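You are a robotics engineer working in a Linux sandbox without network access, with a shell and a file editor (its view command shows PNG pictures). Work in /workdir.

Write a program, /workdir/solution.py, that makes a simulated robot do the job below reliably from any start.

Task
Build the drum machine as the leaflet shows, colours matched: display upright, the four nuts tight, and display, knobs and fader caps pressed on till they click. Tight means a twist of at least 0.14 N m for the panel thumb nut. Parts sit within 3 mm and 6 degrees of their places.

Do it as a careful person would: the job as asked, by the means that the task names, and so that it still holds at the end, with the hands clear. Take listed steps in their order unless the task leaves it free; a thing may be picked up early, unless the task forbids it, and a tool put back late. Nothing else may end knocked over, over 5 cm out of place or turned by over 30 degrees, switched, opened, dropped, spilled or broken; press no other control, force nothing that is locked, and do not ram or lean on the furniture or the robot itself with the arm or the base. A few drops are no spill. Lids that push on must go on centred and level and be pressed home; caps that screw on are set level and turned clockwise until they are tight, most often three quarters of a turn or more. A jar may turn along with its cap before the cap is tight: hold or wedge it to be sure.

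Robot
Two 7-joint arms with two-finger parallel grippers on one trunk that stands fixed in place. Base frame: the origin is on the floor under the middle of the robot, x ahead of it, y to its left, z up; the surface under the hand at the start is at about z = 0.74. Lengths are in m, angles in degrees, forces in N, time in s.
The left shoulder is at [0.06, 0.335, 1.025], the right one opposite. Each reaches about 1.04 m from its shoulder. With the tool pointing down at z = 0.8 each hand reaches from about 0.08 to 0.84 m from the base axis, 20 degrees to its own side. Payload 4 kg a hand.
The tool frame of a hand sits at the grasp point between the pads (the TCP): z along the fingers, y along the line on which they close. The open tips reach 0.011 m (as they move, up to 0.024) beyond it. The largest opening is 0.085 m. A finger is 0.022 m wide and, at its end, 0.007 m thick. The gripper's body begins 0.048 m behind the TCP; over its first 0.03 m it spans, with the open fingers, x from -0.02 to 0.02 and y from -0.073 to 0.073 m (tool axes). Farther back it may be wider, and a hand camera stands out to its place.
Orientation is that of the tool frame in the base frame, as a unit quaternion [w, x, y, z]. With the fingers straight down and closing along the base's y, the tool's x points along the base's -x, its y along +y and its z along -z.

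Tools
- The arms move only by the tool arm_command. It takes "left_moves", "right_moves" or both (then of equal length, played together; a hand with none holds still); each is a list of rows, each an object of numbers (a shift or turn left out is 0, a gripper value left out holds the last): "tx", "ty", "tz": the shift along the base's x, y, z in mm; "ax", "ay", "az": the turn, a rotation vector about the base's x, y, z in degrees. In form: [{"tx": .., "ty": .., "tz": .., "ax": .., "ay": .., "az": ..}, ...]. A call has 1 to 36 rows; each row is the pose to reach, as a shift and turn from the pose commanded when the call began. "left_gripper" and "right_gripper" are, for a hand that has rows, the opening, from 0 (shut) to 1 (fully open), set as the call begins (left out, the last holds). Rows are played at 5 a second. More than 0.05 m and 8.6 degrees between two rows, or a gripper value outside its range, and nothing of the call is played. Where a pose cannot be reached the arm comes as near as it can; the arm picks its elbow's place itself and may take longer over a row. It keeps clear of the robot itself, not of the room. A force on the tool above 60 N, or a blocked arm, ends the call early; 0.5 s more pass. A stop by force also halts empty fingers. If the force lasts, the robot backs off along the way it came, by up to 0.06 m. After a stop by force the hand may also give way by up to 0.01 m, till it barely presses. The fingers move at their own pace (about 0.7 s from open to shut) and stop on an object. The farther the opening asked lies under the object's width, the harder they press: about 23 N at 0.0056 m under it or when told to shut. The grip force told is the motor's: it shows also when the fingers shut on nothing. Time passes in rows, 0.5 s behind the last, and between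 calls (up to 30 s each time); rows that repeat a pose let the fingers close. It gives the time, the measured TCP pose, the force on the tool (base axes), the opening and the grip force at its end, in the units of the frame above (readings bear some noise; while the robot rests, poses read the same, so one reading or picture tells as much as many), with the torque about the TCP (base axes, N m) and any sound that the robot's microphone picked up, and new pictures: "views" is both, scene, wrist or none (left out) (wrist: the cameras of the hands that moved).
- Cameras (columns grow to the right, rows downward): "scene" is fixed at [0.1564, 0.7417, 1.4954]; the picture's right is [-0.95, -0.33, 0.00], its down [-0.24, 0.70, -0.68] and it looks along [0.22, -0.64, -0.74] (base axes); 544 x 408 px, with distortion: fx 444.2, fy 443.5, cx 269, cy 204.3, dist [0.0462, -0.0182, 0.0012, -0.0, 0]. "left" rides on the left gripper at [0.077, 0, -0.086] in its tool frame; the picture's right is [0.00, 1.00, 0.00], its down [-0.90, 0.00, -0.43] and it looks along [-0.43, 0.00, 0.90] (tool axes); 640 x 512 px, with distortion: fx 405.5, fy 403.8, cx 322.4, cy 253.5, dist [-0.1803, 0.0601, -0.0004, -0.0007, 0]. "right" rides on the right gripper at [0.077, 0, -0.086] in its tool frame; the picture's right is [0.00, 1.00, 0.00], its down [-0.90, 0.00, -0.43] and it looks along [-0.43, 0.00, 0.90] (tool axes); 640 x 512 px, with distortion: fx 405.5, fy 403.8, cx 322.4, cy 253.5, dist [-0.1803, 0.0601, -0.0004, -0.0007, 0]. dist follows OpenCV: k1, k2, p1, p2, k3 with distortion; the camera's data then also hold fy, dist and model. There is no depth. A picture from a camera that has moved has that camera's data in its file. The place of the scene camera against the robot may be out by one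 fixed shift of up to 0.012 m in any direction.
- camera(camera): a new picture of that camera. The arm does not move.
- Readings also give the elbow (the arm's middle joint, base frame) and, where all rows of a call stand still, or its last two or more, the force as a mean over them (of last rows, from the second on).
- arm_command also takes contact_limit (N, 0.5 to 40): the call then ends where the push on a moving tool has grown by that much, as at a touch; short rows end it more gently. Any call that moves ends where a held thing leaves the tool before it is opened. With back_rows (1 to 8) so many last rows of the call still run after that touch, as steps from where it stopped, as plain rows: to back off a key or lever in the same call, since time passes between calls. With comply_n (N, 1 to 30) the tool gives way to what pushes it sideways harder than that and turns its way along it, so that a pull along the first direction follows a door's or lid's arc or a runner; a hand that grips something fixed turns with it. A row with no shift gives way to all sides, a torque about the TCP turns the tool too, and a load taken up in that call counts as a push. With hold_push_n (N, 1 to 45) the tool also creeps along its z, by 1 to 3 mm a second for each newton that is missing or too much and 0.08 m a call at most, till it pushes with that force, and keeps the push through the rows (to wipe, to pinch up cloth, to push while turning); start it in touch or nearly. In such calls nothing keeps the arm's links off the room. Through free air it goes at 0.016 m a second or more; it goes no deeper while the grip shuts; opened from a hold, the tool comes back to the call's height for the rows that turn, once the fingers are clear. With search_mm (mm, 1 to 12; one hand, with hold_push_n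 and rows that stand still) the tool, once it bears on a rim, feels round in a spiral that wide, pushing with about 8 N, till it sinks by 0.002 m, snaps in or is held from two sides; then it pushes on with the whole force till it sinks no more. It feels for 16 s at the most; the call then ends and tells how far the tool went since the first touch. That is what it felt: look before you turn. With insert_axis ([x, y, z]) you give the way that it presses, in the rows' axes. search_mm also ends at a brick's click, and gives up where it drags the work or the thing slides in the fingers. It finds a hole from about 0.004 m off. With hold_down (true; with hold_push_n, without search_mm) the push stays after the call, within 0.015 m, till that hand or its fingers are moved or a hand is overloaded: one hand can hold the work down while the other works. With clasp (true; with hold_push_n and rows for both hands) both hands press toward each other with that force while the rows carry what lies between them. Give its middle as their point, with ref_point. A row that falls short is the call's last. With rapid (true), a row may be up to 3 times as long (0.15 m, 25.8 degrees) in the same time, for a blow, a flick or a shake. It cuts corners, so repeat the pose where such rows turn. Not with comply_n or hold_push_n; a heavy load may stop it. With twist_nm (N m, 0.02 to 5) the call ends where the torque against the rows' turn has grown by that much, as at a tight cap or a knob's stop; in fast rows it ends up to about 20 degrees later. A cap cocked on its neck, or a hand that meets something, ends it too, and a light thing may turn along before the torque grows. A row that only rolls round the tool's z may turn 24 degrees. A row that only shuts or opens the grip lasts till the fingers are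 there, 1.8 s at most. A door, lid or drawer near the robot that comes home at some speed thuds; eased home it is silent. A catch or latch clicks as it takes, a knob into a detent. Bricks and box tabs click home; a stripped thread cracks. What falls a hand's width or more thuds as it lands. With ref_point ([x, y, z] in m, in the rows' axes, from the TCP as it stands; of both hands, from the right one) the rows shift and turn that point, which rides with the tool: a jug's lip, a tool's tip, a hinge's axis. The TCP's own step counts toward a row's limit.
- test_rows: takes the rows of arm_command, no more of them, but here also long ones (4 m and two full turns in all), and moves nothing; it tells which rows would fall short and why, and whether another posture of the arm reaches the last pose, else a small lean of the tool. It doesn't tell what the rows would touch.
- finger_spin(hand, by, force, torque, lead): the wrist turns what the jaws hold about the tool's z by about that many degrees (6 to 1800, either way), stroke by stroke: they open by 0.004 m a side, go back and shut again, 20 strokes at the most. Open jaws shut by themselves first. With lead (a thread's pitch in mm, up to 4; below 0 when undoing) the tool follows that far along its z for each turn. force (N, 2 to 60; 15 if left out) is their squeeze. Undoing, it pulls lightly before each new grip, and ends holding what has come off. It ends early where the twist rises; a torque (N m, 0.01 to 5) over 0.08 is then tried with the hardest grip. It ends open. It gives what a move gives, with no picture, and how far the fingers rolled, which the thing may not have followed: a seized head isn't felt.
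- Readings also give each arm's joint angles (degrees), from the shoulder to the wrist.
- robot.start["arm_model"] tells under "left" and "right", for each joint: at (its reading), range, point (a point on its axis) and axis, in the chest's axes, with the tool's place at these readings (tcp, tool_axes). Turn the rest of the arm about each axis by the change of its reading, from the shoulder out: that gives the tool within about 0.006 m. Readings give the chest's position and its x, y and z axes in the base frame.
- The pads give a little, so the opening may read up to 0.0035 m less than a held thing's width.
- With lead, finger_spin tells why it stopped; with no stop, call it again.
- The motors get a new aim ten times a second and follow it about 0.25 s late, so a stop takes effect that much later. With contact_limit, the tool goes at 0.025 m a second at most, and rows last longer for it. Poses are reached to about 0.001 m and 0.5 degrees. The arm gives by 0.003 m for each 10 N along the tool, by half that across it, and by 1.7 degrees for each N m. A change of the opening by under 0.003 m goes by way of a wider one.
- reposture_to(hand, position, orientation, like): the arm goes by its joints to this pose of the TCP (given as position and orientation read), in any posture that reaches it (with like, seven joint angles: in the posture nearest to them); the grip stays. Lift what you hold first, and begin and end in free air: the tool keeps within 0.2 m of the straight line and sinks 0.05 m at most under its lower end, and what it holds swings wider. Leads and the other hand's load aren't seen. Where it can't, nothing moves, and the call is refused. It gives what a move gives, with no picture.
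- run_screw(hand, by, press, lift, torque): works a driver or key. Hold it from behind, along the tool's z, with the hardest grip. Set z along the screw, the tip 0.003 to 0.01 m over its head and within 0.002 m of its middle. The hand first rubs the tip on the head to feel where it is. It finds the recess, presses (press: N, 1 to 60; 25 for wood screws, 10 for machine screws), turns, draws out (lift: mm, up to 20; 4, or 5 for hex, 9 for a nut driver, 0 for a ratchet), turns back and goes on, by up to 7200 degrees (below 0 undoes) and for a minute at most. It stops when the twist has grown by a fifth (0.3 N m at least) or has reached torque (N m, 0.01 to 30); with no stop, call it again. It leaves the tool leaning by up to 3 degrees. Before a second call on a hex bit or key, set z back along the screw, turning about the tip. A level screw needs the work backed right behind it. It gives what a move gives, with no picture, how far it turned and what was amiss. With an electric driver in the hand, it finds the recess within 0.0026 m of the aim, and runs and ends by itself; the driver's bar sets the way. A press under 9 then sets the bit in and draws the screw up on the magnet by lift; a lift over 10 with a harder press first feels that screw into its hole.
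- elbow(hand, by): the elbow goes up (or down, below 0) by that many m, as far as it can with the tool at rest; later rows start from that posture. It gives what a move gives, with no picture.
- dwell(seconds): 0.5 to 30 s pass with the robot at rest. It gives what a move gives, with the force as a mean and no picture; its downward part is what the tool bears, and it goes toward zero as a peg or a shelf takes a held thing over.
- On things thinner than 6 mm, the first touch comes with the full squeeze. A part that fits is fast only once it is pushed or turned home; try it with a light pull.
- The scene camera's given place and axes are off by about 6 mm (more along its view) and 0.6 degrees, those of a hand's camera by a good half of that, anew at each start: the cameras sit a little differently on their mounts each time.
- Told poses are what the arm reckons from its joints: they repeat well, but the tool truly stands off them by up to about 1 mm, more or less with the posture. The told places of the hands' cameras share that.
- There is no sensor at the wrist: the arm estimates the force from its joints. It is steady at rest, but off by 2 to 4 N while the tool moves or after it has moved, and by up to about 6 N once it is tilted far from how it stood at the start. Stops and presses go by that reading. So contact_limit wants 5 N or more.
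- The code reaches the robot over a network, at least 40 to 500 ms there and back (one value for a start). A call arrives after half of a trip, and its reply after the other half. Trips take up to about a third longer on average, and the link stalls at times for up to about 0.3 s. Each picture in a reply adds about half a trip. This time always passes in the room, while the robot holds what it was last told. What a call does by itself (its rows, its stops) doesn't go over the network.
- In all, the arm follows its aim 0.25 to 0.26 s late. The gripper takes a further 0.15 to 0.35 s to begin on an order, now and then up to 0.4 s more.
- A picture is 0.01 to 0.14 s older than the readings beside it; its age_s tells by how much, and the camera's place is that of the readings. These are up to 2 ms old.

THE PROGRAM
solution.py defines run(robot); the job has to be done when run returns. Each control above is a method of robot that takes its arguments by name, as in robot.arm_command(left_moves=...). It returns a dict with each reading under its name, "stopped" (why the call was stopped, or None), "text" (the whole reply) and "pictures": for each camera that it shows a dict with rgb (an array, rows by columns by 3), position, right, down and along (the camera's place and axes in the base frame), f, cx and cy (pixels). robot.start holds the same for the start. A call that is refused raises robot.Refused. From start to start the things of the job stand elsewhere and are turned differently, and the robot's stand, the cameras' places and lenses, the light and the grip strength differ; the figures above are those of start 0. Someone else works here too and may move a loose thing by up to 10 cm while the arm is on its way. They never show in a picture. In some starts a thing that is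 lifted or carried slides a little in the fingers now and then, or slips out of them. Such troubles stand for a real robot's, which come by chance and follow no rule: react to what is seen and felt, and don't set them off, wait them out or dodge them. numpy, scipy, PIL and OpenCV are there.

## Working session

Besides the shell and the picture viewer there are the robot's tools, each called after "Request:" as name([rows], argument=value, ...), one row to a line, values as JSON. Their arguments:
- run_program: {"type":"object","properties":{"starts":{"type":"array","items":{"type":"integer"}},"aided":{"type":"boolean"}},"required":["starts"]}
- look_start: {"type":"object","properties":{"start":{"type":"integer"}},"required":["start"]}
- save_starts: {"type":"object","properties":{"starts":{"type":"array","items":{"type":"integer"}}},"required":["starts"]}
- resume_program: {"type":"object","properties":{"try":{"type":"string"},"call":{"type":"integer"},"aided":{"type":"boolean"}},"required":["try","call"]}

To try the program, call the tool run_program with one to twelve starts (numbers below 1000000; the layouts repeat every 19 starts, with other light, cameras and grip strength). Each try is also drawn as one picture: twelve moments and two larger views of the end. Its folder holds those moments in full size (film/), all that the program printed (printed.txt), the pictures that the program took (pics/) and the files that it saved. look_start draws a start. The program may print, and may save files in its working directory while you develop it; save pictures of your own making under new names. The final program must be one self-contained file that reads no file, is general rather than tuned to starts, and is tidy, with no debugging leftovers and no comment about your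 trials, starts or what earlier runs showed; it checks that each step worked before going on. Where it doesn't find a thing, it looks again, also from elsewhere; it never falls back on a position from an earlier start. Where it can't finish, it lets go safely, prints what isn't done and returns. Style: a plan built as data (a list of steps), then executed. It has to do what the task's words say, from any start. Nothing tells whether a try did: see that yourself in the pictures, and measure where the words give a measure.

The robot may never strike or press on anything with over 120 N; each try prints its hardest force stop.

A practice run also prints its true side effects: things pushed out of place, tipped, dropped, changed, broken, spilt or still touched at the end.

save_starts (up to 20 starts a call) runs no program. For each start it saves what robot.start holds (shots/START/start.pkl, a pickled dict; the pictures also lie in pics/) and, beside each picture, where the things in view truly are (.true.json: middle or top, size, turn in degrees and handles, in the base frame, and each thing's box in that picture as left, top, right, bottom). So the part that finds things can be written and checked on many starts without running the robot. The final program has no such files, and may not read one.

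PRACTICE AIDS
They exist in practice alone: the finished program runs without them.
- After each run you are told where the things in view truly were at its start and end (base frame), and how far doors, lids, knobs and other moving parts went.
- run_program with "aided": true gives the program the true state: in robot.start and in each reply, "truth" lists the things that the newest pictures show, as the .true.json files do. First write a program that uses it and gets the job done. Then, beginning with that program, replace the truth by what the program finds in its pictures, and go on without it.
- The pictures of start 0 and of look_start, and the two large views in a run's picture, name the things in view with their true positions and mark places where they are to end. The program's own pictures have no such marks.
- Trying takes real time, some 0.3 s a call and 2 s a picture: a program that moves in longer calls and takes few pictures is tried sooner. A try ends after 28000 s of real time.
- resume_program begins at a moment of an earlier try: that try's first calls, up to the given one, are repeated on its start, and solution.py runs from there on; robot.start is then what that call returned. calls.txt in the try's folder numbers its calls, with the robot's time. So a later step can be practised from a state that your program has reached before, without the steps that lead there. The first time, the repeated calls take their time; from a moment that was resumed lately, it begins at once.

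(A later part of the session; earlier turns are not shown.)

View /workdir/view/m1.png

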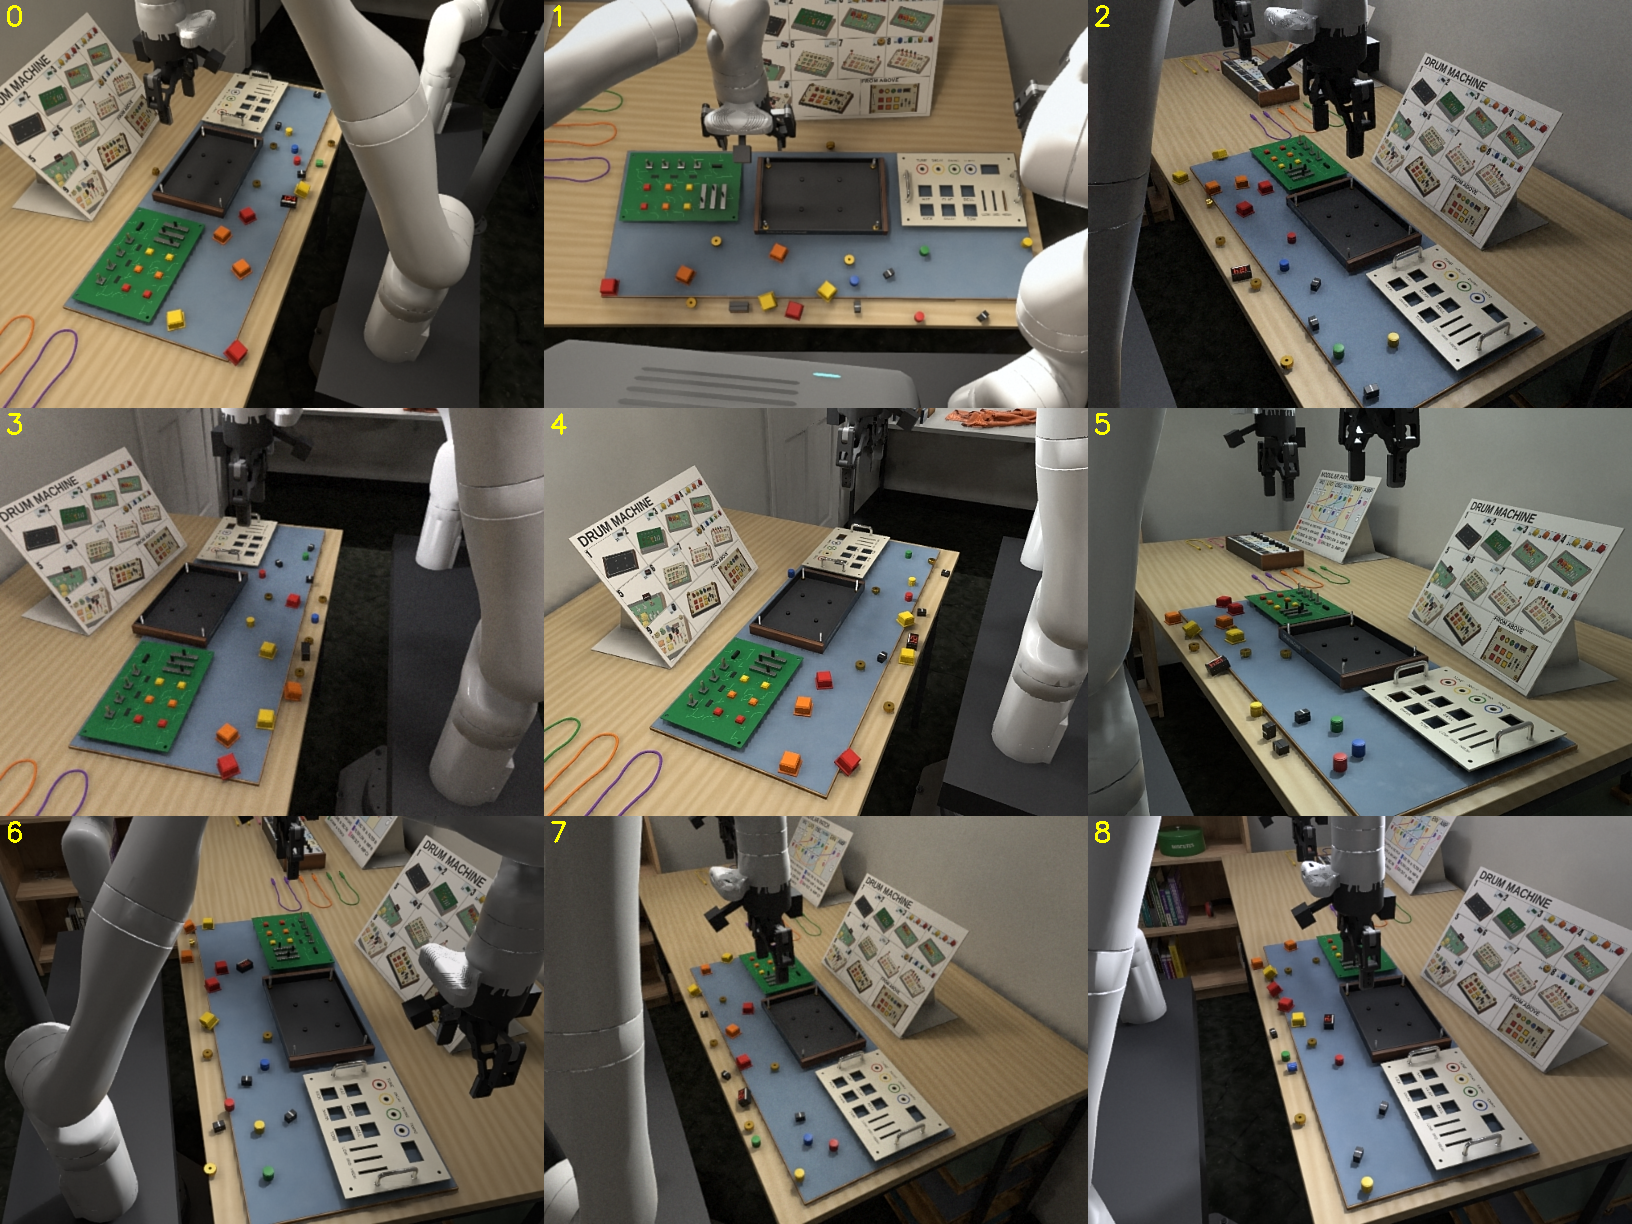

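View /workdir/view/m2.png

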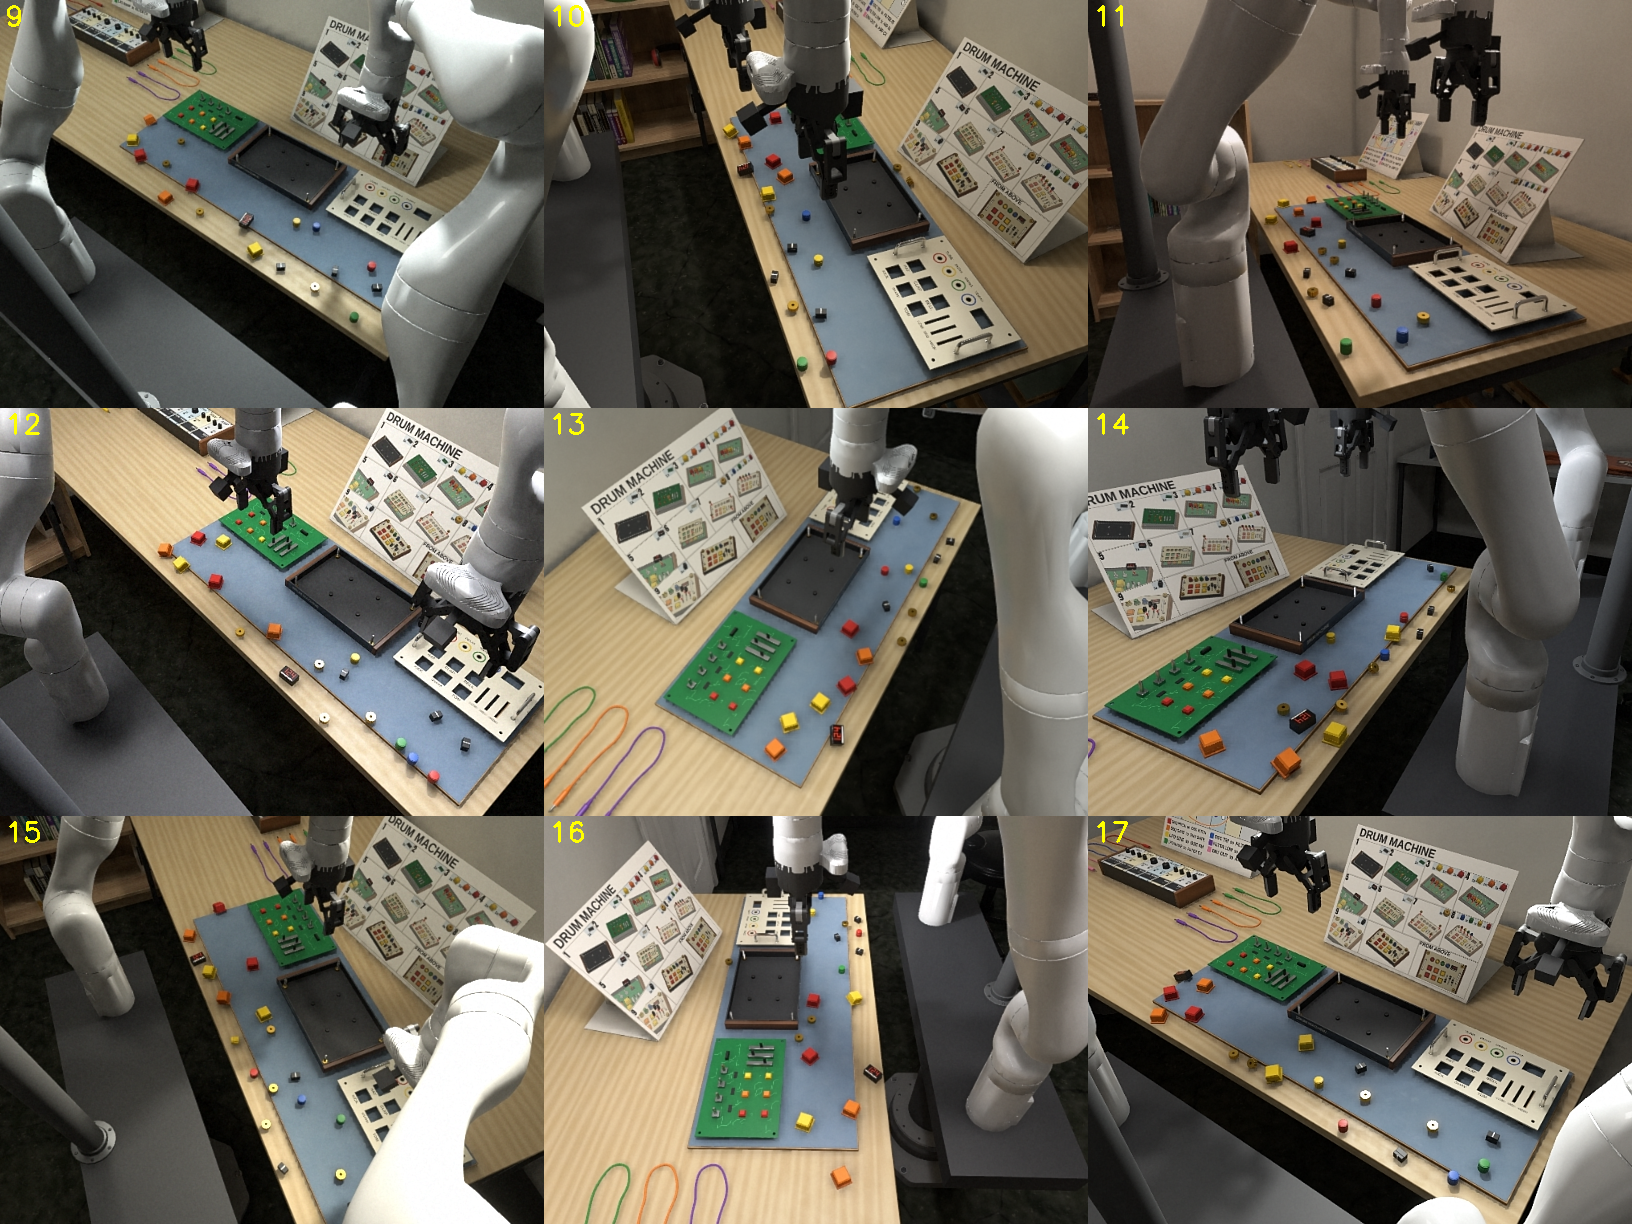

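```bash
cd /workdir; cat > dev/tab.py <<'E'
import json
for s in range(19):
    T={}
    for c in ('scene','left','right'):
        for t in json.load(open(f'shots/{s}/pics/000_{c}.true.json'))['things']:
            T[(t['name'],tuple(t['centre']))]=t
    print('---',s,len(T))
    for k,t in sorted(T.items()):
        extra={a:b for a,b in t.items() if a not in('name','centre','size','yaw','tilt','foot_top_z','box')}
        if t['tilt']>0 or 'case' in t['name'] or 'display' in t['name'] or 'fader' in t['name'] or s<1 or 'board' in t['name'] or t['name'].endswith('panel'):
            print('  ',t['name'],t['centre'],t['size'] if s<2 else '',t['yaw'],t['tilt'],t['foot_top_z'],extra or '')
E
python3 dev/tab.py
```

```text
--- 0 16
   drum circuit board [0.55, 0.33, 0.776] [0.24, 0.16, 0.03] -90.0 0 [0.761, 0.791] 
   drum machine case [0.53, 0.04, 0.769] [0.27, 0.172, 0.04] -90.0 0 [0.749, 0.789] 
   drum machine panel [0.547, -0.25, 0.777] [0.25, 0.17, 0.032] -90.0 0 [0.761, 0.792] 
   orange drum pad [0.358, 0.288, 0.759] [0.031, 0.031, 0.021] 57.0 0 [0.749, 0.77] 
   orange drum pad [0.427, 0.221, 0.759] [0.031, 0.031, 0.021] -16.0 0 [0.749, 0.77] 
   panel thumb nut [0.281, -0.159, 0.746] [0.02, 0.02, 0.013] 68.0 0 [0.74, 0.753] 
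   panel thumb nut [0.41, 0.053, 0.755] [0.02, 0.02, 0.013] -147.0 0 [0.749, 0.762] 
   panel thumb nut [0.416, -0.091, 0.755] [0.02, 0.02, 0.013] -123.0 0 [0.749, 0.762] 
   panel thumb nut [0.657, 0.084, 0.749] [0.02, 0.02, 0.013] -89.0 90 [0.736, 0.762] 
   red drum pad [0.305, 0.448, 0.757] [0.031, 0.031, 0.021] 159.0 20 [0.74, 0.773] 
   red drum pad [0.396, 0.153, 0.759] [0.031, 0.031, 0.021] -38.0 0 [0.749, 0.77] 
   red encoder knob [0.343, -0.055, 0.758] [0.018, 0.018, 0.018] 15.0 0 [0.749, 0.767] 
   tempo display [0.322, 0.084, 0.758] [0.036, 0.022, 0.018] -174.0 0 [0.749, 0.766] 
   yellow drum pad [0.303, 0.034, 0.756] [0.031, 0.031, 0.021] -179.0 22 [0.74, 0.771] 
   yellow drum pad [0.431, 0.428, 0.759] [0.031, 0.031, 0.021] 123.0 0 [0.749, 0.77] 
   yellow encoder knob [0.395, -0.158, 0.758] [0.018, 0.018, 0.018] 6.0 0 [0.749, 0.767] 
--- 1 16
   drum circuit board [0.5, 0.23, 0.776] [0.24, 0.16, 0.03] -90.0 0 [0.761, 0.791] 
   drum machine case [0.48, -0.06, 0.769] [0.27, 0.172, 0.04] -90.0 0 [0.749, 0.789] 
   drum machine panel [0.497, -0.35, 0.777] [0.25, 0.17, 0.032] -90.0 0 [0.761, 0.792] 
   panel thumb nut [0.255, 0.188, 0.748] [0.02, 0.02, 0.013] 16.0 21 [0.737, 0.759] 
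   panel thumb nut [0.608, -0.082, 0.749] [0.02, 0.02, 0.013] 93.0 90 [0.736, 0.762] 
   tempo display [0.245, 0.096, 0.751] [0.036, 0.022, 0.018] 91.0 90 [0.74, 0.762] 
   yellow drum pad [0.255, 0.042, 0.756] [0.031, 0.031, 0.021] -159.0 19 [0.74, 0.773] 
--- 2 16
   drum circuit board [0.612, 0.388, 0.776]  -89.0 0 [0.761, 0.791] 
   drum machine case [0.595, 0.098, 0.769]  -89.0 0 [0.749, 0.789] 
   drum machine panel [0.615, -0.192, 0.777]  -89.0 0 [0.761, 0.792] 
   panel thumb nut [0.365, 0.329, 0.749]  87.0 90 [0.736, 0.762] 
   tempo display [0.341, 0.069, 0.749]  167.0 0 [0.74, 0.757] 
   yellow drum pad [0.457, 0.527, 0.758]  116.0 25 [0.74, 0.776] 
--- 3 16
   drum circuit board [0.6, 0.28, 0.776]  -90.0 0 [0.761, 0.791] 
   drum machine case [0.62, 0.004, 0.769]  -95.0 0 [0.749, 0.789] 
   drum machine panel [0.597, -0.3, 0.777]  -90.0 0 [0.761, 0.792] 
   orange drum pad [0.345, 0.221, 0.755]  16.0 18 [0.74, 0.77] 
   panel thumb nut [0.339, 0.067, 0.746]  157.0 180 [0.74, 0.753] 
   tempo display [0.341, 0.108, 0.751]  -79.0 90 [0.74, 0.762] 
--- 4 16
   drum circuit board [0.55, 0.43, 0.776]  -90.0 0 [0.761, 0.791] 
   drum machine case [0.53, 0.14, 0.769]  -90.0 0 [0.749, 0.789] 
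   drum machine panel [0.547, -0.15, 0.777]  -90.0 0 [0.761, 0.792] 
   red drum pad [0.305, 0.497, 0.757]  75.0 20 [0.74, 0.773] 
   tempo display [0.287, 0.155, 0.749]  98.0 0 [0.74, 0.757] 
--- 5 16
   drum circuit board [0.55, 0.38, 0.776]  -90.0 0 [0.761, 0.791] 
   drum machine case [0.53, 0.09, 0.769]  -90.0 0 [0.749, 0.789] 
   drum machine panel [0.547, -0.2, 0.777]  -90.0 0 [0.761, 0.792] 
   tempo display [0.298, 0.147, 0.753]  -175.0 16 [0.74, 0.767] 
   yellow drum pad [0.305, 0.352, 0.756]  -85.0 25 [0.74, 0.773] 
--- 6 16
   drum circuit board [0.5, 0.28, 0.776]  -90.0 0 [0.761, 0.791] 
   drum machine case [0.48, -0.01, 0.769]  -90.0 0 [0.749, 0.789] 
   drum machine panel [0.497, -0.3, 0.777]  -90.0 0 [0.761, 0.792] 
   orange drum pad [0.25, 0.404, 0.755]  -82.0 21 [0.74, 0.771] 
   panel thumb nut [0.252, 0.332, 0.749]  89.0 90 [0.736, 0.762] 
   tempo display [0.366, 0.194, 0.758]  -150.0 0 [0.749, 0.766] 
   yellow drum pad [0.258, 0.02, 0.757]  -56.0 21 [0.74, 0.775] 
--- 7 16
   drum circuit board [0.55, 0.43, 0.776]  -90.0 0 [0.761, 0.791] 
   drum machine case [0.53, 0.14, 0.769]  -90.0 0 [0.749, 0.789] 
   drum machine panel [0.547, -0.15, 0.777]  -90.0 0 [0.761, 0.792] 
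   tempo display [0.299, -0.017, 0.753]  71.0 28 [0.74, 0.766] 
   yellow drum pad [0.297, 0.428, 0.755]  11.0 19 [0.74, 0.77] 
--- 8 16
   drum circuit board [0.6, 0.43, 0.776]  -90.0 0 [0.761, 0.791] 
   drum machine case [0.591, 0.126, 0.769]  88.0 0 [0.749, 0.789] 
   drum machine panel [0.597, -0.15, 0.777]  -90.0 0 [0.761, 0.792] 
   red drum pad [0.357, 0.317, 0.757]  101.0 25 [0.74, 0.774] 
   tempo display [0.452, 0.145, 0.758]  72.0 0 [0.749, 0.766] 
   yellow drum pad [0.359, 0.396, 0.758]  -91.0 35 [0.74, 0.775] 
--- 9 16
   drum circuit board [0.629, 0.434, 0.776]  -90.0 0 [0.761, 0.791] 
   drum machine case [0.608, 0.144, 0.769]  -90.0 0 [0.749, 0.789] 
   drum machine panel [0.624, -0.146, 0.777]  -90.0 0 [0.761, 0.792] 
   orange drum pad [0.517, 0.574, 0.758]  160.0 26 [0.74, 0.777] 
   tempo display [0.398, 0.114, 0.758]  -171.0 0 [0.749, 0.766] 
--- 10 16
   drum circuit board [0.7, 0.28, 0.776]  -90.0 0 [0.761, 0.791] 
   drum machine case [0.68, -0.01, 0.769]  -90.0 0 [0.749, 0.789] 
   drum machine panel [0.697, -0.3, 0.777]  -90.0 0 [0.761, 0.792] 
   panel thumb nut [0.803, 0.014, 0.749]  -112.0 54 [0.735, 0.763] 
   tempo display [0.453, 0.177, 0.754]  168.0 18 [0.74, 0.769] 
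   yellow drum pad [0.451, 0.343, 0.756]  -164.0 18 [0.74, 0.772] 
--- 11 16
   drum circuit board [0.515, 0.276, 0.776]  -89.0 0 [0.761, 0.791] 
   drum machine case [0.5, -0.014, 0.769]  -89.0 0 [0.749, 0.789] 
   drum machine panel [0.522, -0.304, 0.777]  -89.0 0 [0.761, 0.792] 
   orange drum pad [0.4, 0.416, 0.758]  -177.0 36 [0.74, 0.775] 
   tempo display [0.307, 0.116, 0.758]  117.0 0 [0.749, 0.766] 
--- 12 16
   drum circuit board [0.656, 0.445, 0.776]  -89.0 0 [0.761, 0.791] 
   drum machine case [0.642, 0.155, 0.769]  -89.0 0 [0.749, 0.789] 
   drum machine panel [0.665, -0.135, 0.777]  -89.0 0 [0.761, 0.792] 
   orange drum pad [0.41, 0.566, 0.757]  -56.0 19 [0.74, 0.774] 
   tempo display [0.394, 0.102, 0.749]  -85.0 0 [0.74, 0.757] 
   yellow drum pad [0.41, 0.5, 0.756]  -6.0 22 [0.74, 0.772] 
--- 13 16
   drum circuit board [0.6, 0.28, 0.776]  -90.0 0 [0.761, 0.791] 
   drum machine case [0.58, -0.01, 0.769]  -90.0 0 [0.749, 0.789] 
   drum machine panel [0.597, -0.3, 0.777]  -90.0 0 [0.761, 0.792] 
   tempo display [0.353, 0.302, 0.754]  -61.0 18 [0.74, 0.768] 
--- 14 16
   drum circuit board [0.55, 0.38, 0.776]  -90.0 0 [0.761, 0.791] 
   drum machine case [0.53, 0.09, 0.769]  -90.0 0 [0.749, 0.789] 
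   drum machine panel [0.547, -0.2, 0.777]  -90.0 0 [0.761, 0.792] 
   orange drum pad [0.308, 0.462, 0.757]  167.0 25 [0.74, 0.774] 
   panel thumb nut [0.305, 0.317, 0.748]  124.0 21 [0.737, 0.759] 
   panel thumb nut [0.306, 0.196, 0.749]  56.0 48 [0.734, 0.764] 
   tempo display [0.334, 0.384, 0.758]  75.0 0 [0.749, 0.766] 
--- 15 16
   drum circuit board [0.55, 0.38, 0.776]  -90.0 0 [0.761, 0.791] 
   drum machine case [0.53, 0.09, 0.769]  -90.0 0 [0.749, 0.789] 
   drum machine panel [0.547, -0.2, 0.777]  -90.0 0 [0.761, 0.792] 
   orange drum pad [0.306, 0.231, 0.757]  59.0 19 [0.74, 0.774] 
   red drum pad [0.395, 0.521, 0.758]  99.0 30 [0.74, 0.776] 
   tempo display [0.286, 0.374, 0.749]  9.0 0 [0.74, 0.757] 
   yellow drum pad [0.299, 0.319, 0.756]  -125.0 15 [0.74, 0.771] 
   yellow encoder knob [0.291, 0.111, 0.749]  72.0 88 [0.737, 0.761] 
--- 16 16
   drum circuit board [0.563, 0.284, 0.776]  -90.0 0 [0.761, 0.791] 
   drum machine case [0.541, -0.006, 0.769]  -90.0 0 [0.749, 0.789] 
   drum machine panel [0.556, -0.296, 0.777]  -90.0 0 [0.761, 0.792] 
   tempo display [0.289, 0.248, 0.749]  136.0 0 [0.74, 0.757] 
   yellow drum pad [0.318, 0.027, 0.757]  -147.0 20 [0.74, 0.774] 
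--- 17 16
   drum circuit board [0.55, 0.38, 0.776]  -90.0 0 [0.761, 0.791] 
   drum machine case [0.53, 0.09, 0.769]  -90.0 0 [0.749, 0.789] 
   drum machine panel [0.547, -0.2, 0.777]  -90.0 0 [0.761, 0.792] 
   panel thumb nut [0.303, 0.194, 0.749]  -153.0 49 [0.734, 0.763] 
   tempo display [0.411, 0.521, 0.756]  107.0 23 [0.74, 0.772] 
   yellow drum pad [0.302, 0.138, 0.756]  -51.0 16 [0.74, 0.772] 
--- 18 16
   drum circuit board [0.654, 0.328, 0.776]  -90.0 0 [0.761, 0.791] 
   drum machine case [0.633, 0.038, 0.769]  -90.0 0 [0.749, 0.789] 
   drum machine panel [0.649, -0.252, 0.777]  -90.0 0 [0.761, 0.792] 
   orange drum pad [0.441, 0.471, 0.757]  178.0 30 [0.74, 0.774] 
   tempo display [0.419, 0.098, 0.758]  -61.0 0 [0.749, 0.766] 
   yellow drum pad [0.403, 0.297, 0.755]  10.0 21 [0.74, 0.771] 
   yellow drum pad [0.41, -0.021, 0.757]  146.0 20 [0.74, 0.775] 
```

```bash
cd /workdir; cat > dev/lib0.py <<'E'
import numpy as np, cv2, pickle
from scipy.spatial.transform import Rotation as Rot
DOWN=np.array([[-1.,0,0],[0,1,0],[0,0,-1]])
def rz(a): return Rot.from_euler('z',a,degrees=True).as_matrix()
def ry(a): return Rot.from_euler('y',a,degrees=True).as_matrix()
def rx(a): return Rot.from_euler('x',a,degrees=True).as_matrix()
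def qm(q): return Rot.from_quat([q[1],q[2],q[3],q[0]]).as_matrix()
class B:
    def __init__(s,robot):
        s.r=robot; s.last=robot.start; s.n=0
    def pose(s,h): return np.array(s.last[h+'_position']),qm(s.last[h+'_orientation'])
    def move(s,h,p,R=None,grip=None,step=0.045,**kw):
        p0,R0=s.pose(h)
        if R is None: R=R0
        d=np.array(p)-p0; rv=Rot.from_matrix(R@R0.T).as_rotvec(degrees=True)
        n=int(max(1,np.ceil(np.linalg.norm(d)/step),np.ceil(np.linalg.norm(rv)/8)))
        rows=[dict(zip(('tx','ty','tz','ax','ay','az'),map(float,[*(d*1000*k/n),*(rv*k/n)]))) for k in range(1,n+1)]
        a={h+'_moves':rows}
        if grip is not None: a[h+'_gripper']=grip
        s.last=s.r.arm_command(**a,**kw)
        p1,R1=s.pose(h)
        print('move',h,np.round(p,4),'got',p1,'ang',round(np.degrees(Rot.from_matrix(R@R1.T).magnitude()),2),s.last['stopped'],s.last[h+'_joint angles'])
        return s.last
    def snap(s,h,name):
        r=s.r.camera(camera=h); p=r['pictures'][h]
        cv2.imwrite(name+'.png',p['rgb'][:,:,::-1]); pickle.dump(dict(p,truth=r.get('truth')),open(name+'.pkl','wb'))
        return r
E
cat dev/lib0.py > solution.py; cat >> solution.py <<'E'
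def run(robot):
    b=B(robot)
    b.move('right',[0.46,-0.40,1.08])
    R=ry(-35)@DOWN
    b.move('left',[0.55,0.05,1.02],R); r=b.snap('left','leaf_all'); print(r['text']); print(r.keys())
    i=0
    for z,x in ((0.98,0.70),(0.90,0.66),(0.84,0.62)):
        for y in (0.15,0.04,-0.07):
            b.move('left',[x,y,z],R,contact_limit=None) if False else b.move('left',[x,y,z+0.0],R)
            b.snap('left',f'leaf{i}'); i+=1
    b.move('left',[0.55,0.05,1.02],R)
E
python3 - <<'E'
import pickle,numpy as np,cv2
d=pickle.load(open('shots/0/start.pkl','rb'))
def ray(p,u,v):
    K=np.array([[p['f'],0,p['cx']],[0,p['fy'],p['cy']],[0,0,1]])
    x=cv2.undistortPoints(np.array([[[u,v]]],float),K,p['dist'])[0,0]
    return p['right']*x[0]+p['down']*x[1]+p['along']
def hit(p,u,v,z):
    r=ray(p,u,v); return p['position']+r*(z-p['position'][2])/r[2]
L=d['pictures']['left'];S=d['pictures']['scene']
print(hit(L,75,358,0.74),hit(L,422,336,0.74),hit(S,92,221,0.74))
r=ray(S,85,13); 
for y in(-0.15,-0.1):print(S['position']+r*(y-S['position'][1])/r[1])
E
```

```text
[ 0.76321462 -0.15427306  0.74      ] [0.72195638 0.26523059 0.74      ] [0.73707508 0.26262229 0.74      ]
[ 0.9459658  -0.15        0.99611988]
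[ 0.90169274 -0.1         1.02411585]
```

```bash
cd /workdir; cat dev/lib0.py > solution.py; cat >> solution.py <<'E'
def run(robot):
    b=B(robot)
    b.move('right',[0.46,-0.45,1.08])
    R=ry(-35)@DOWN
    b.move('left',[0.62,0.055,1.06],R); r=b.snap('left','leaf_all'); print(r['text']); print(r.keys())
    i=0
    c=np.array([0.775,0.055,0.932]);up=np.array([.5,0,.866])
    for k,o in enumerate((0.09,0.0,-0.08)):
        for y in (0.15,0.05,-0.05,-0.15)[::(1 if k%2==0 else -1)]:
            b.move('left',c+up*o+[0,y,0],R)
            b.snap('left',f'leaf{i}'); i+=1
    b.move('left',[0.55,0.05,1.02],R)
E
```

```text
(no output)
```

Request:
run_program(starts=[0], aided=true)

```text
start 0: the program ran to its end; ended at 34 s after 28 calls; force stops 0; side effects: none; picture: runs/003_start0/film.png
truly, at the start (base frame, m): drum machine case middle [0.53, 0.04, 0.769], turned -90.0 degrees; drum circuit board middle [0.55, 0.33, 0.776], turned -90.0 degrees; red drum pad middle [0.305, 0.448, 0.757], turned 159.0 degrees; orange drum pad middle [0.427, 0.221, 0.759], turned -16.0 degrees; yellow drum pad middle [0.431, 0.428, 0.759], turned 123.0 degrees; red drum pad middle [0.396, 0.153, 0.759], turned -38.0 degrees; orange drum pad middle [0.358, 0.288, 0.759], turned 57.0 degrees; yellow drum pad middle [0.303, 0.034, 0.756], turned -179.0 degrees; drum machine panel middle [0.547, -0.25, 0.777], turned -90.0 degrees; tempo display middle [0.322, 0.084, 0.758], turned -174.0 degrees; panel thumb nut middle [0.41, 0.053, 0.755], turned -147.0 degrees; panel thumb nut middle [0.657, 0.084, 0.749], turned -89.0 degrees; panel thumb nut middle [0.416, -0.091, 0.755], turned -123.0 degrees; panel thumb nut middle [0.281, -0.159, 0.746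], turned 68.0 degrees; red encoder knob middle [0.343, -0.055, 0.758], turned 15.0 degrees; yellow encoder knob middle [0.395, -0.158, 0.758], turned 6.0 degrees
truly, at the end (base frame, m): drum machine case middle [0.53, 0.04, 0.769], turned -90.0 degrees; drum circuit board middle [0.55, 0.33, 0.776], turned -90.0 degrees; red drum pad middle [0.305, 0.448, 0.757], turned 159.0 degrees; orange drum pad middle [0.427, 0.221, 0.759], turned -16.0 degrees; yellow drum pad middle [0.431, 0.428, 0.759], turned 123.0 degrees; red drum pad middle [0.396, 0.153, 0.759], turned -38.0 degrees; orange drum pad middle [0.358, 0.288, 0.759], turned 57.0 degrees; yellow drum pad middle [0.303, 0.034, 0.756], turned -179.0 degrees; drum machine panel middle [0.547, -0.25, 0.777], turned -90.0 degrees; tempo display middle [0.322, 0.084, 0.758], turned -174.0 degrees; panel thumb nut middle [0.41, 0.053, 0.755], turned -147.0 degrees; panel thumb nut middle [0.657, 0.084, 0.749], turned -89.0 degrees; panel thumb nut middle [0.416, -0.091, 0.755], turned -123.0 degrees; panel thumb nut middle [0.281, -0.159, 0.746], turned 68.0 degrees; red encoder knob middle [0.343, -0.055, 0.758], turned 15.0 degrees; yellow encoder knob middle [0.395, -0.158, 0.758], turned 6.0 degrees
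move right [ 0.46 -0.45  1.08] got [ 0.4603 -0.4508  1.0808] ang 0.26 None [-62.6, 36.0, -83.6, 81.5, 35.6, 93.0, 162.9]
move left [0.62  0.055 1.06 ] got [0.6206 0.0552 1.0603] ang 0.46 None [23.4, 25.7, -18.9, 82.6, 38.9, 50.6, 121.8]
taken
dict_keys(['stopped', 'text', 'taken', 'truth', 'pictures'])
move left [0.82   0.205  1.0099] got [0.8195 0.2048 1.0095] ang 0.57 None [1.4, 45.5, -23.7, 58.7, 33.5, 46.9, 150.6]
move left [0.82   0.105  1.0099] got [0.8196 0.105  1.0103] ang 0.17 None [13.4, 49.6, -20.6, 49.4, 35.9, 53.3, 143.2]
move left [0.82   0.005  1.0099] got [0.8208 0.0054 1.0099] ang 0.17 None [24.7, 58.2, -18.6, 30.6, 36.8, 63.9, 141.5]
move left [ 0.82   -0.095   1.0099] got [ 0.8196 -0.0509  1.0101] ang 0.17 None [32.9, 70.6, -16.4, 1.8, 35.1, 77.9, 147.5]
move left [ 0.775 -0.095  0.932] got [ 0.7742 -0.0952  0.9309] ang 0.17 None [35.0, 62.9, -13.1, 34.2, 38.5, 59.2, 128.7]
move left [0.775 0.005 0.932] got [0.7751 0.0047 0.932 ] ang 0.23 None [25.6, 52.7, -13.3, 56.0, 39.4, 47.0, 127.8]
move left [0.775 0.105 0.932] got [0.7752 0.104  0.9329] ang 0.27 None [15.2, 46.4, -14.8, 69.5, 39.9, 37.8, 131.5]
move left [0.775 0.205 0.932] got [0.775  0.2054 0.9314] ang 0.18 None [3.3, 43.0, -17.8, 77.5, 39.5, 31.5, 138.2]
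move left [0.735  0.205  0.8627] got [0.7347 0.2042 0.8629] ang 0.24 None [10.4, 43.1, -6.2, 90.8, 46.7, 16.7, 124.5]
move left [0.735  0.105  0.8627] got [0.7353 0.1079 0.8627] ang 0.26 None [21.8, 46.2, -3.5, 83.6, 43.2, 23.1, 120.5]
move left [0.735  0.005  0.8627] got [0.7351 0.0029 0.8634] ang 0.12 None [30.9, 51.9, -4.6, 70.7, 41.6, 33.9, 116.9]
move left [ 0.735  -0.095   0.8627] got [ 0.7346 -0.0943  0.862 ] ang 0.12 None [38.0, 60.2, -6.5, 52.4, 39.6, 46.1, 117.5]
move left [0.55 0.05 1.02] got [0.5501 0.0494 1.0198] ang 0.16 None [35.9, 20.2, -7.9, 97.9, 40.2, 42.0, 111.6]
```

```bash
cd /workdir; ls runs/003_start0 runs/003_start0/*/ | head -70; python3 - <<'E'
import cv2,numpy as np
d='runs/003_start0/'
import glob
f=lambda n:cv2.rotate(cv2.imread(glob.glob(d+'**/'+n+'.png',recursive=True)[0]),cv2.ROTATE_180)
cv2.imwrite('view/a.png',cv2.resize(f('leaf_all'),None,fx=2,fy=2,interpolation=cv2.INTER_CUBIC))
E
```

```text
runs/003_start0:
calls.txt
film
film.png
leaf0.pkl
leaf0.png
leaf1.pkl
leaf1.png
leaf10.pkl
leaf10.png
leaf11.pkl
leaf11.png
leaf2.pkl
leaf2.png
leaf3.pkl
leaf3.png
leaf4.pkl
leaf4.png
leaf5.pkl
leaf5.png
leaf6.pkl
leaf6.png
leaf7.pkl
leaf7.png
leaf8.pkl
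leaf8.png
leaf9.pkl
leaf9.png
leaf_all.pkl
leaf_all.png
pics
printed.txt
solution.py

runs/003_start0/film/:
00_0s.png
01_6s.png
02_6s.png
03_12s.png
04_17s.png
05_17s.png
06_24s.png
07_24s.png
08_29s.png
09_34s.png
10_34s.png
11_34s.png

runs/003_start0/pics/:
000_left.json
000_left.png
000_right.json
000_right.png
000_scene.json
000_scene.png
003_left.json
003_left.png
006_left.json
006_left.png
008_left.json
008_left.png
010_left.json
010_left.png
013_left.json
013_left.png
015_left.json
015_left.png
017_left.json
017_left.png
020_left.json
```

View /workdir/view/a.png

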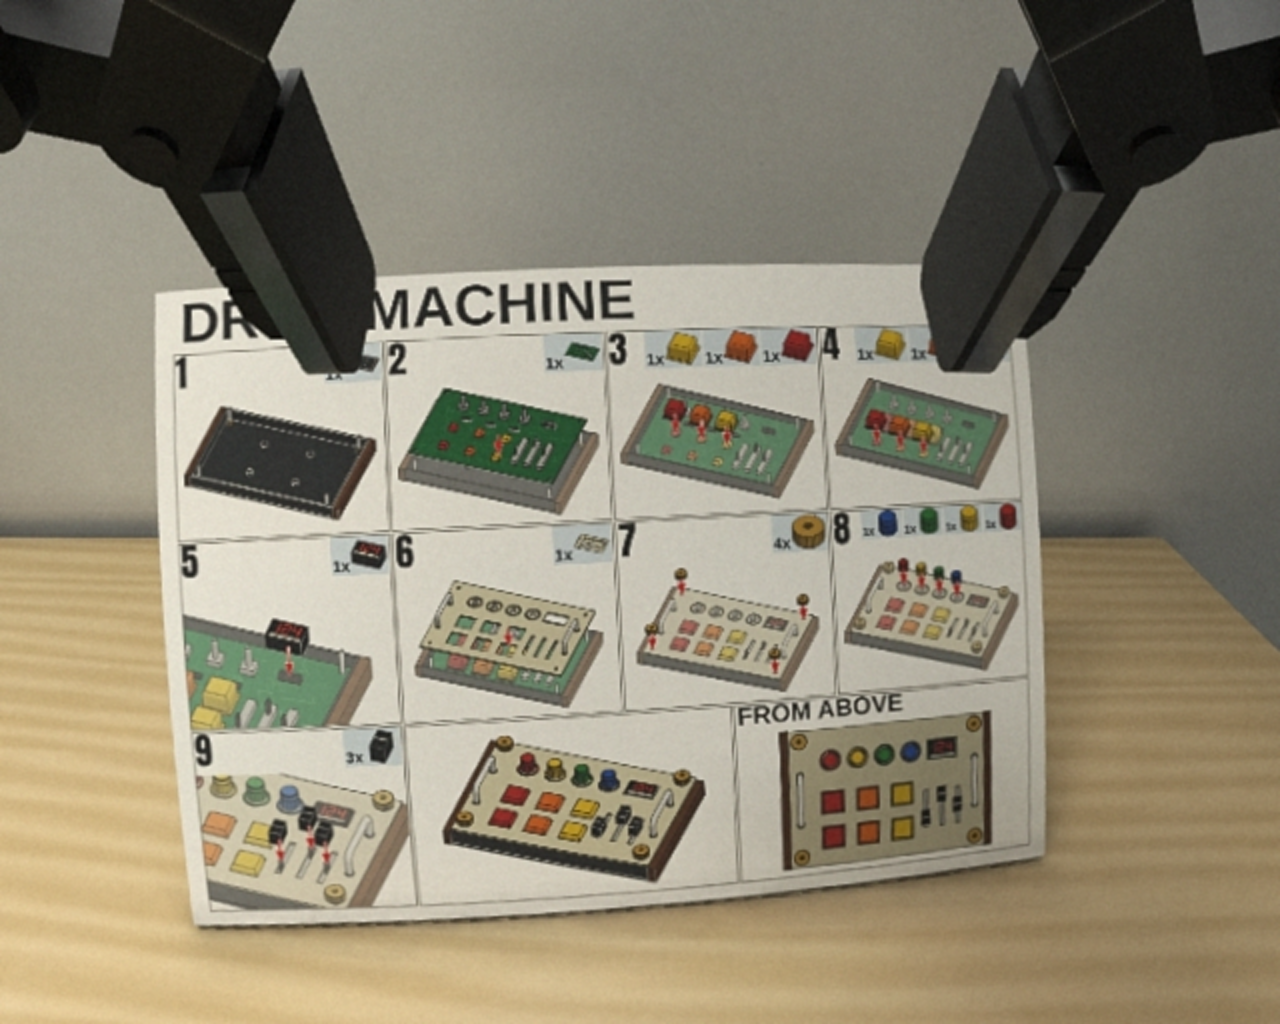

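```bash
cd /workdir; python3 - <<'E'
import cv2,numpy as np
d='runs/003_start0/'
f=lambda n:cv2.rotate(cv2.imread(d+n+'.png'),cv2.ROTATE_180)[100:]
cv2.imwrite('view/a.png',np.vstack([np.hstack([f(f'leaf{i}') for i in r]) for r in ((0,1,2),(7,6,4),(8,9,11))]))
E
```

```text
(no output)
```

View /workdir/view/a.png

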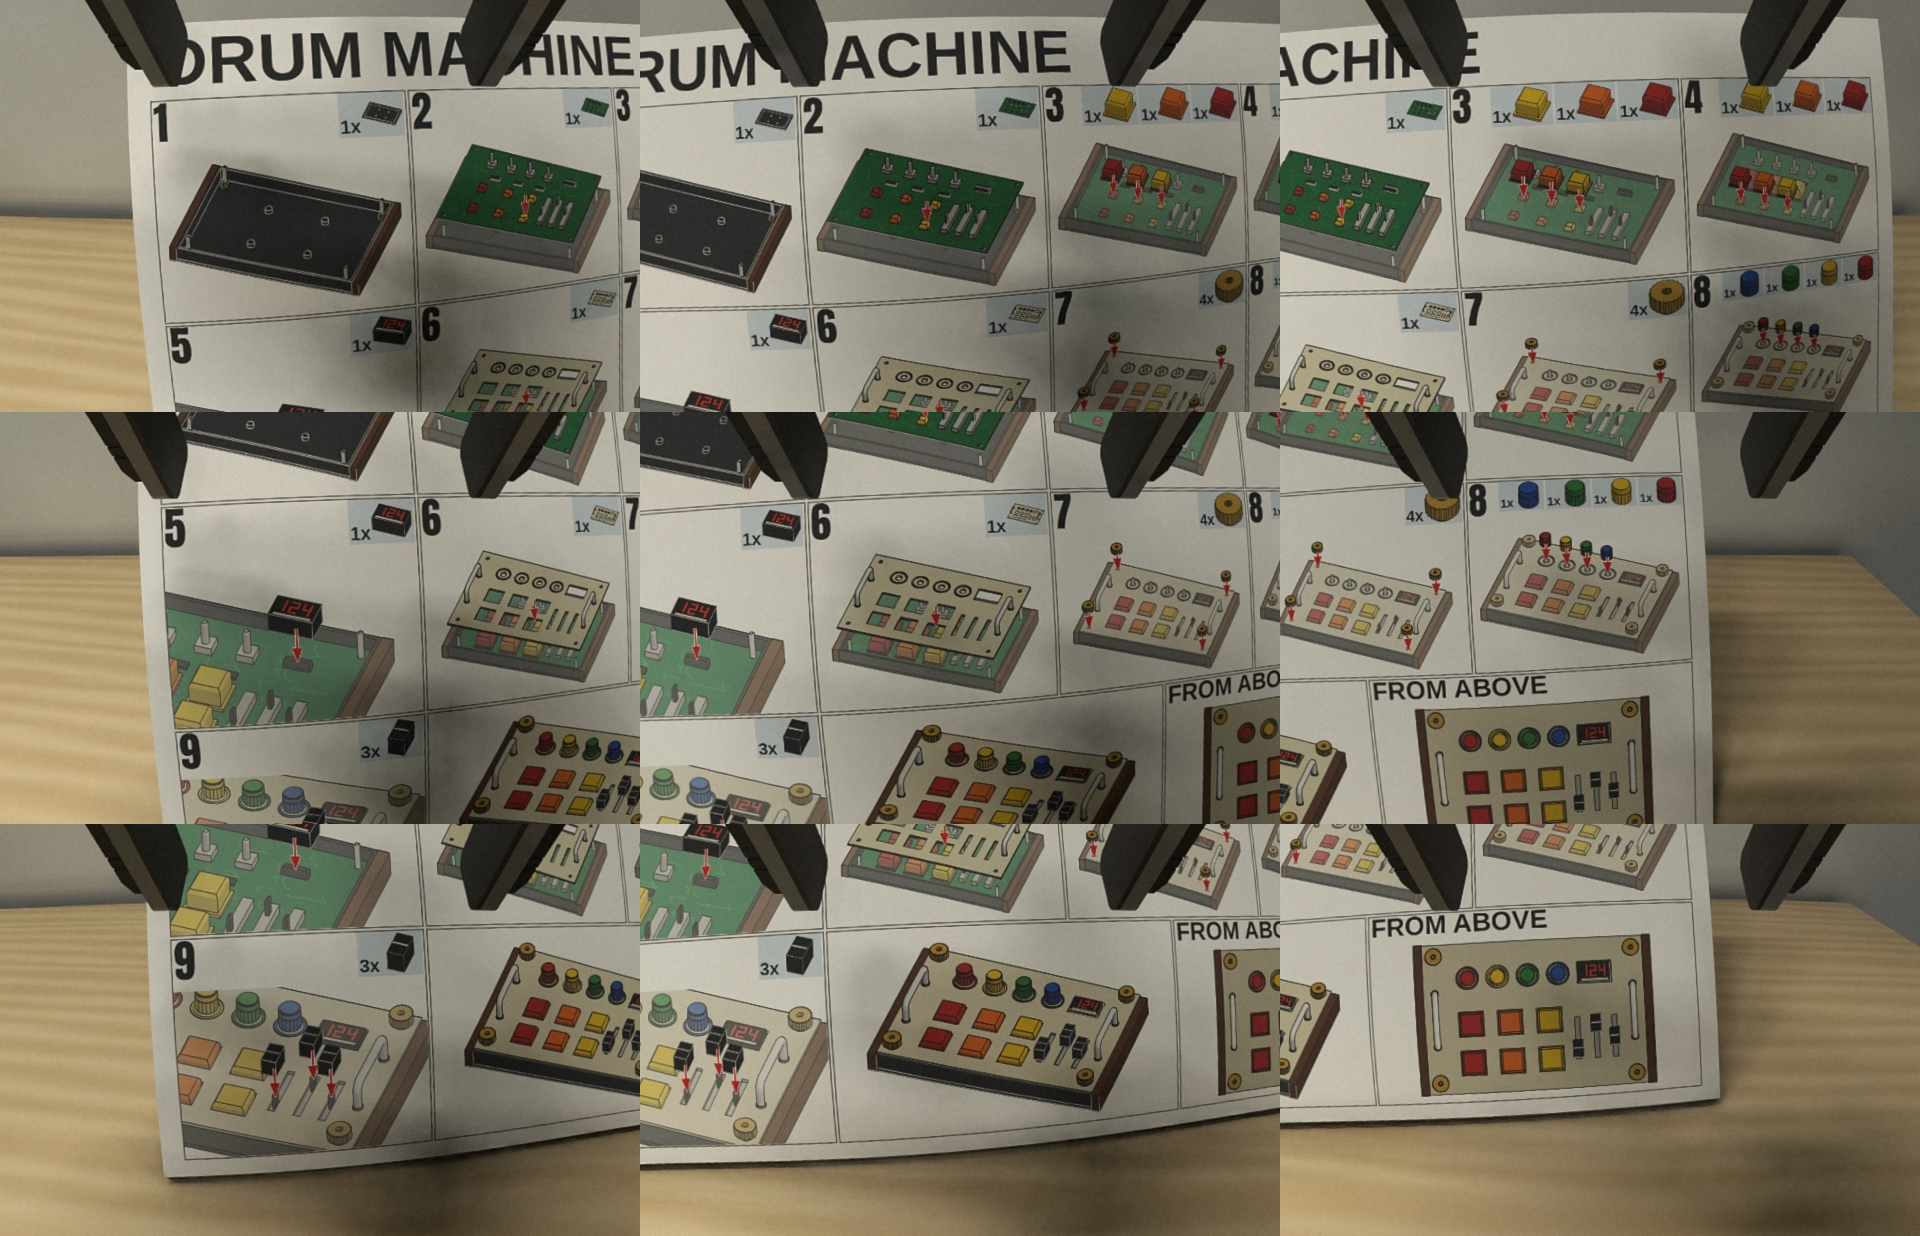

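```bash
cd /workdir; python3 - <<'E'
import pickle
for s in range(0,19,3):
    d=pickle.load(open(f'shots/{s}/start.pkl','rb'))
    for c in('left','right'):
        p=d['pictures'][c]; print(s,c,p['f'],p['fy'],p['cx'],p['cy'],p['dist'])
E
cat dev/lib0.py > solution.py; cat >> solution.py <<'E'
def run(robot):
    b=B(robot)
    b.move('right',[0.46,-0.45,1.08])
    def view(h,name,pt,dist,yaw,pitch):
        # aim the image point (cx, 170) at pt
        R=rz(yaw)@ry(pitch)@DOWN
        d=np.array([-0.43,0,0.9])+(-0.2)*np.array([-0.9,0,-0.43]); d/=np.linalg.norm(d)
        cam=np.array(pt)-R@d*dist
        p=cam-R@np.array([0.077,0,-0.086])
        p0,_=b.pose(h)
        b.move(h,p,R); b.snap(h,name)
    for i,(yaw,pitch) in enumerate(((0,10),(0,-25),(60,-15),(-60,-15),(-90,0),(90,0))):
        view('left',f'board{i}',[0.55,0.33,0.765],0.24,yaw,pitch)
    view('left','boardlow0',[0.52,0.33,0.765],0.20,0,-45)
    view('left','boardlow1',[0.52,0.26,0.765],0.17,0,-25)
    view('left','boardlow2',[0.59,0.33,0.765],0.17,0,-15)
    for i,(yaw,pitch) in enumerate(((0,10),(0,-35),(-60,-15),(60,-15))):
        view('left',f'case{i}',[0.53,0.04,0.765],0.26,yaw,pitch)
    view('left','post',[0.46,0.15,0.77],0.16,0,-25)
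    view('left','pad',[0.427,0.221,0.759],0.16,0,-25)
    view('left','disp',[0.322,0.084,0.758],0.16,-60,-20)
    view('left','disp2',[0.322,0.084,0.758],0.15,0,0)
    view('left','nutside',[0.657,0.084,0.749],0.17,0,0)
    b.move('left',[0.5,0.35,1.05],DOWN)
    for i,(yaw,pitch) in enumerate(((0,10),(0,-35),(60,-15),(-60,-15))):
        view('right',f'panel{i}',[0.547,-0.25,0.765],0.26,yaw,pitch)
    view('right','knobs',[0.35,-0.09,0.758],0.16,60,-20)
    view('right','fader',[0.425,-0.18,0.758],0.15,0,0)
    view('right','fader2',[0.425,-0.18,0.758],0.16,60,-20)
    view('right','fader3',[0.425,-0.18,0.758],0.16,-40,-20)
    b.move('right',[0.46,-0.45,1.08],DOWN)
E
```

```text
0 left 405.5 403.8 322.4 253.5 [-0.1803  0.0601 -0.0004 -0.0007  0.    ]
0 right 405.5 403.8 322.4 253.5 [-0.1803  0.0601 -0.0004 -0.0007  0.    ]
3 left 405.5 403.8 322.4 253.5 [-0.1803  0.0601 -0.0004 -0.0007  0.    ]
3 right 405.5 403.8 322.4 253.5 [-0.1803  0.0601 -0.0004 -0.0007  0.    ]
6 left 405.5 403.8 322.4 253.5 [-0.1803  0.0601 -0.0004 -0.0007  0.    ]
6 right 405.5 403.8 322.4 253.5 [-0.1803  0.0601 -0.0004 -0.0007  0.    ]
9 left 405.5 403.8 322.4 253.5 [-0.1803  0.0601 -0.0004 -0.0007  0.    ]
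9 right 405.5 403.8 322.4 253.5 [-0.1803  0.0601 -0.0004 -0.0007  0.    ]
12 left 405.5 403.8 322.4 253.5 [-0.1803  0.0601 -0.0004 -0.0007  0.    ]
12 right 405.5 403.8 322.4 253.5 [-0.1803  0.0601 -0.0004 -0.0007  0.    ]
15 left 405.5 403.8 322.4 253.5 [-0.1803  0.0601 -0.0004 -0.0007  0.    ]
15 right 405.5 403.8 322.4 253.5 [-0.1803  0.0601 -0.0004 -0.0007  0.    ]
18 left 405.5 403.8 322.4 253.5 [-0.1803  0.0601 -0.0004 -0.0007  0.    ]
18 right 405.5 403.8 322.4 253.5 [-0.1803  0.0601 -0.0004 -0.0007  0.    ]
```

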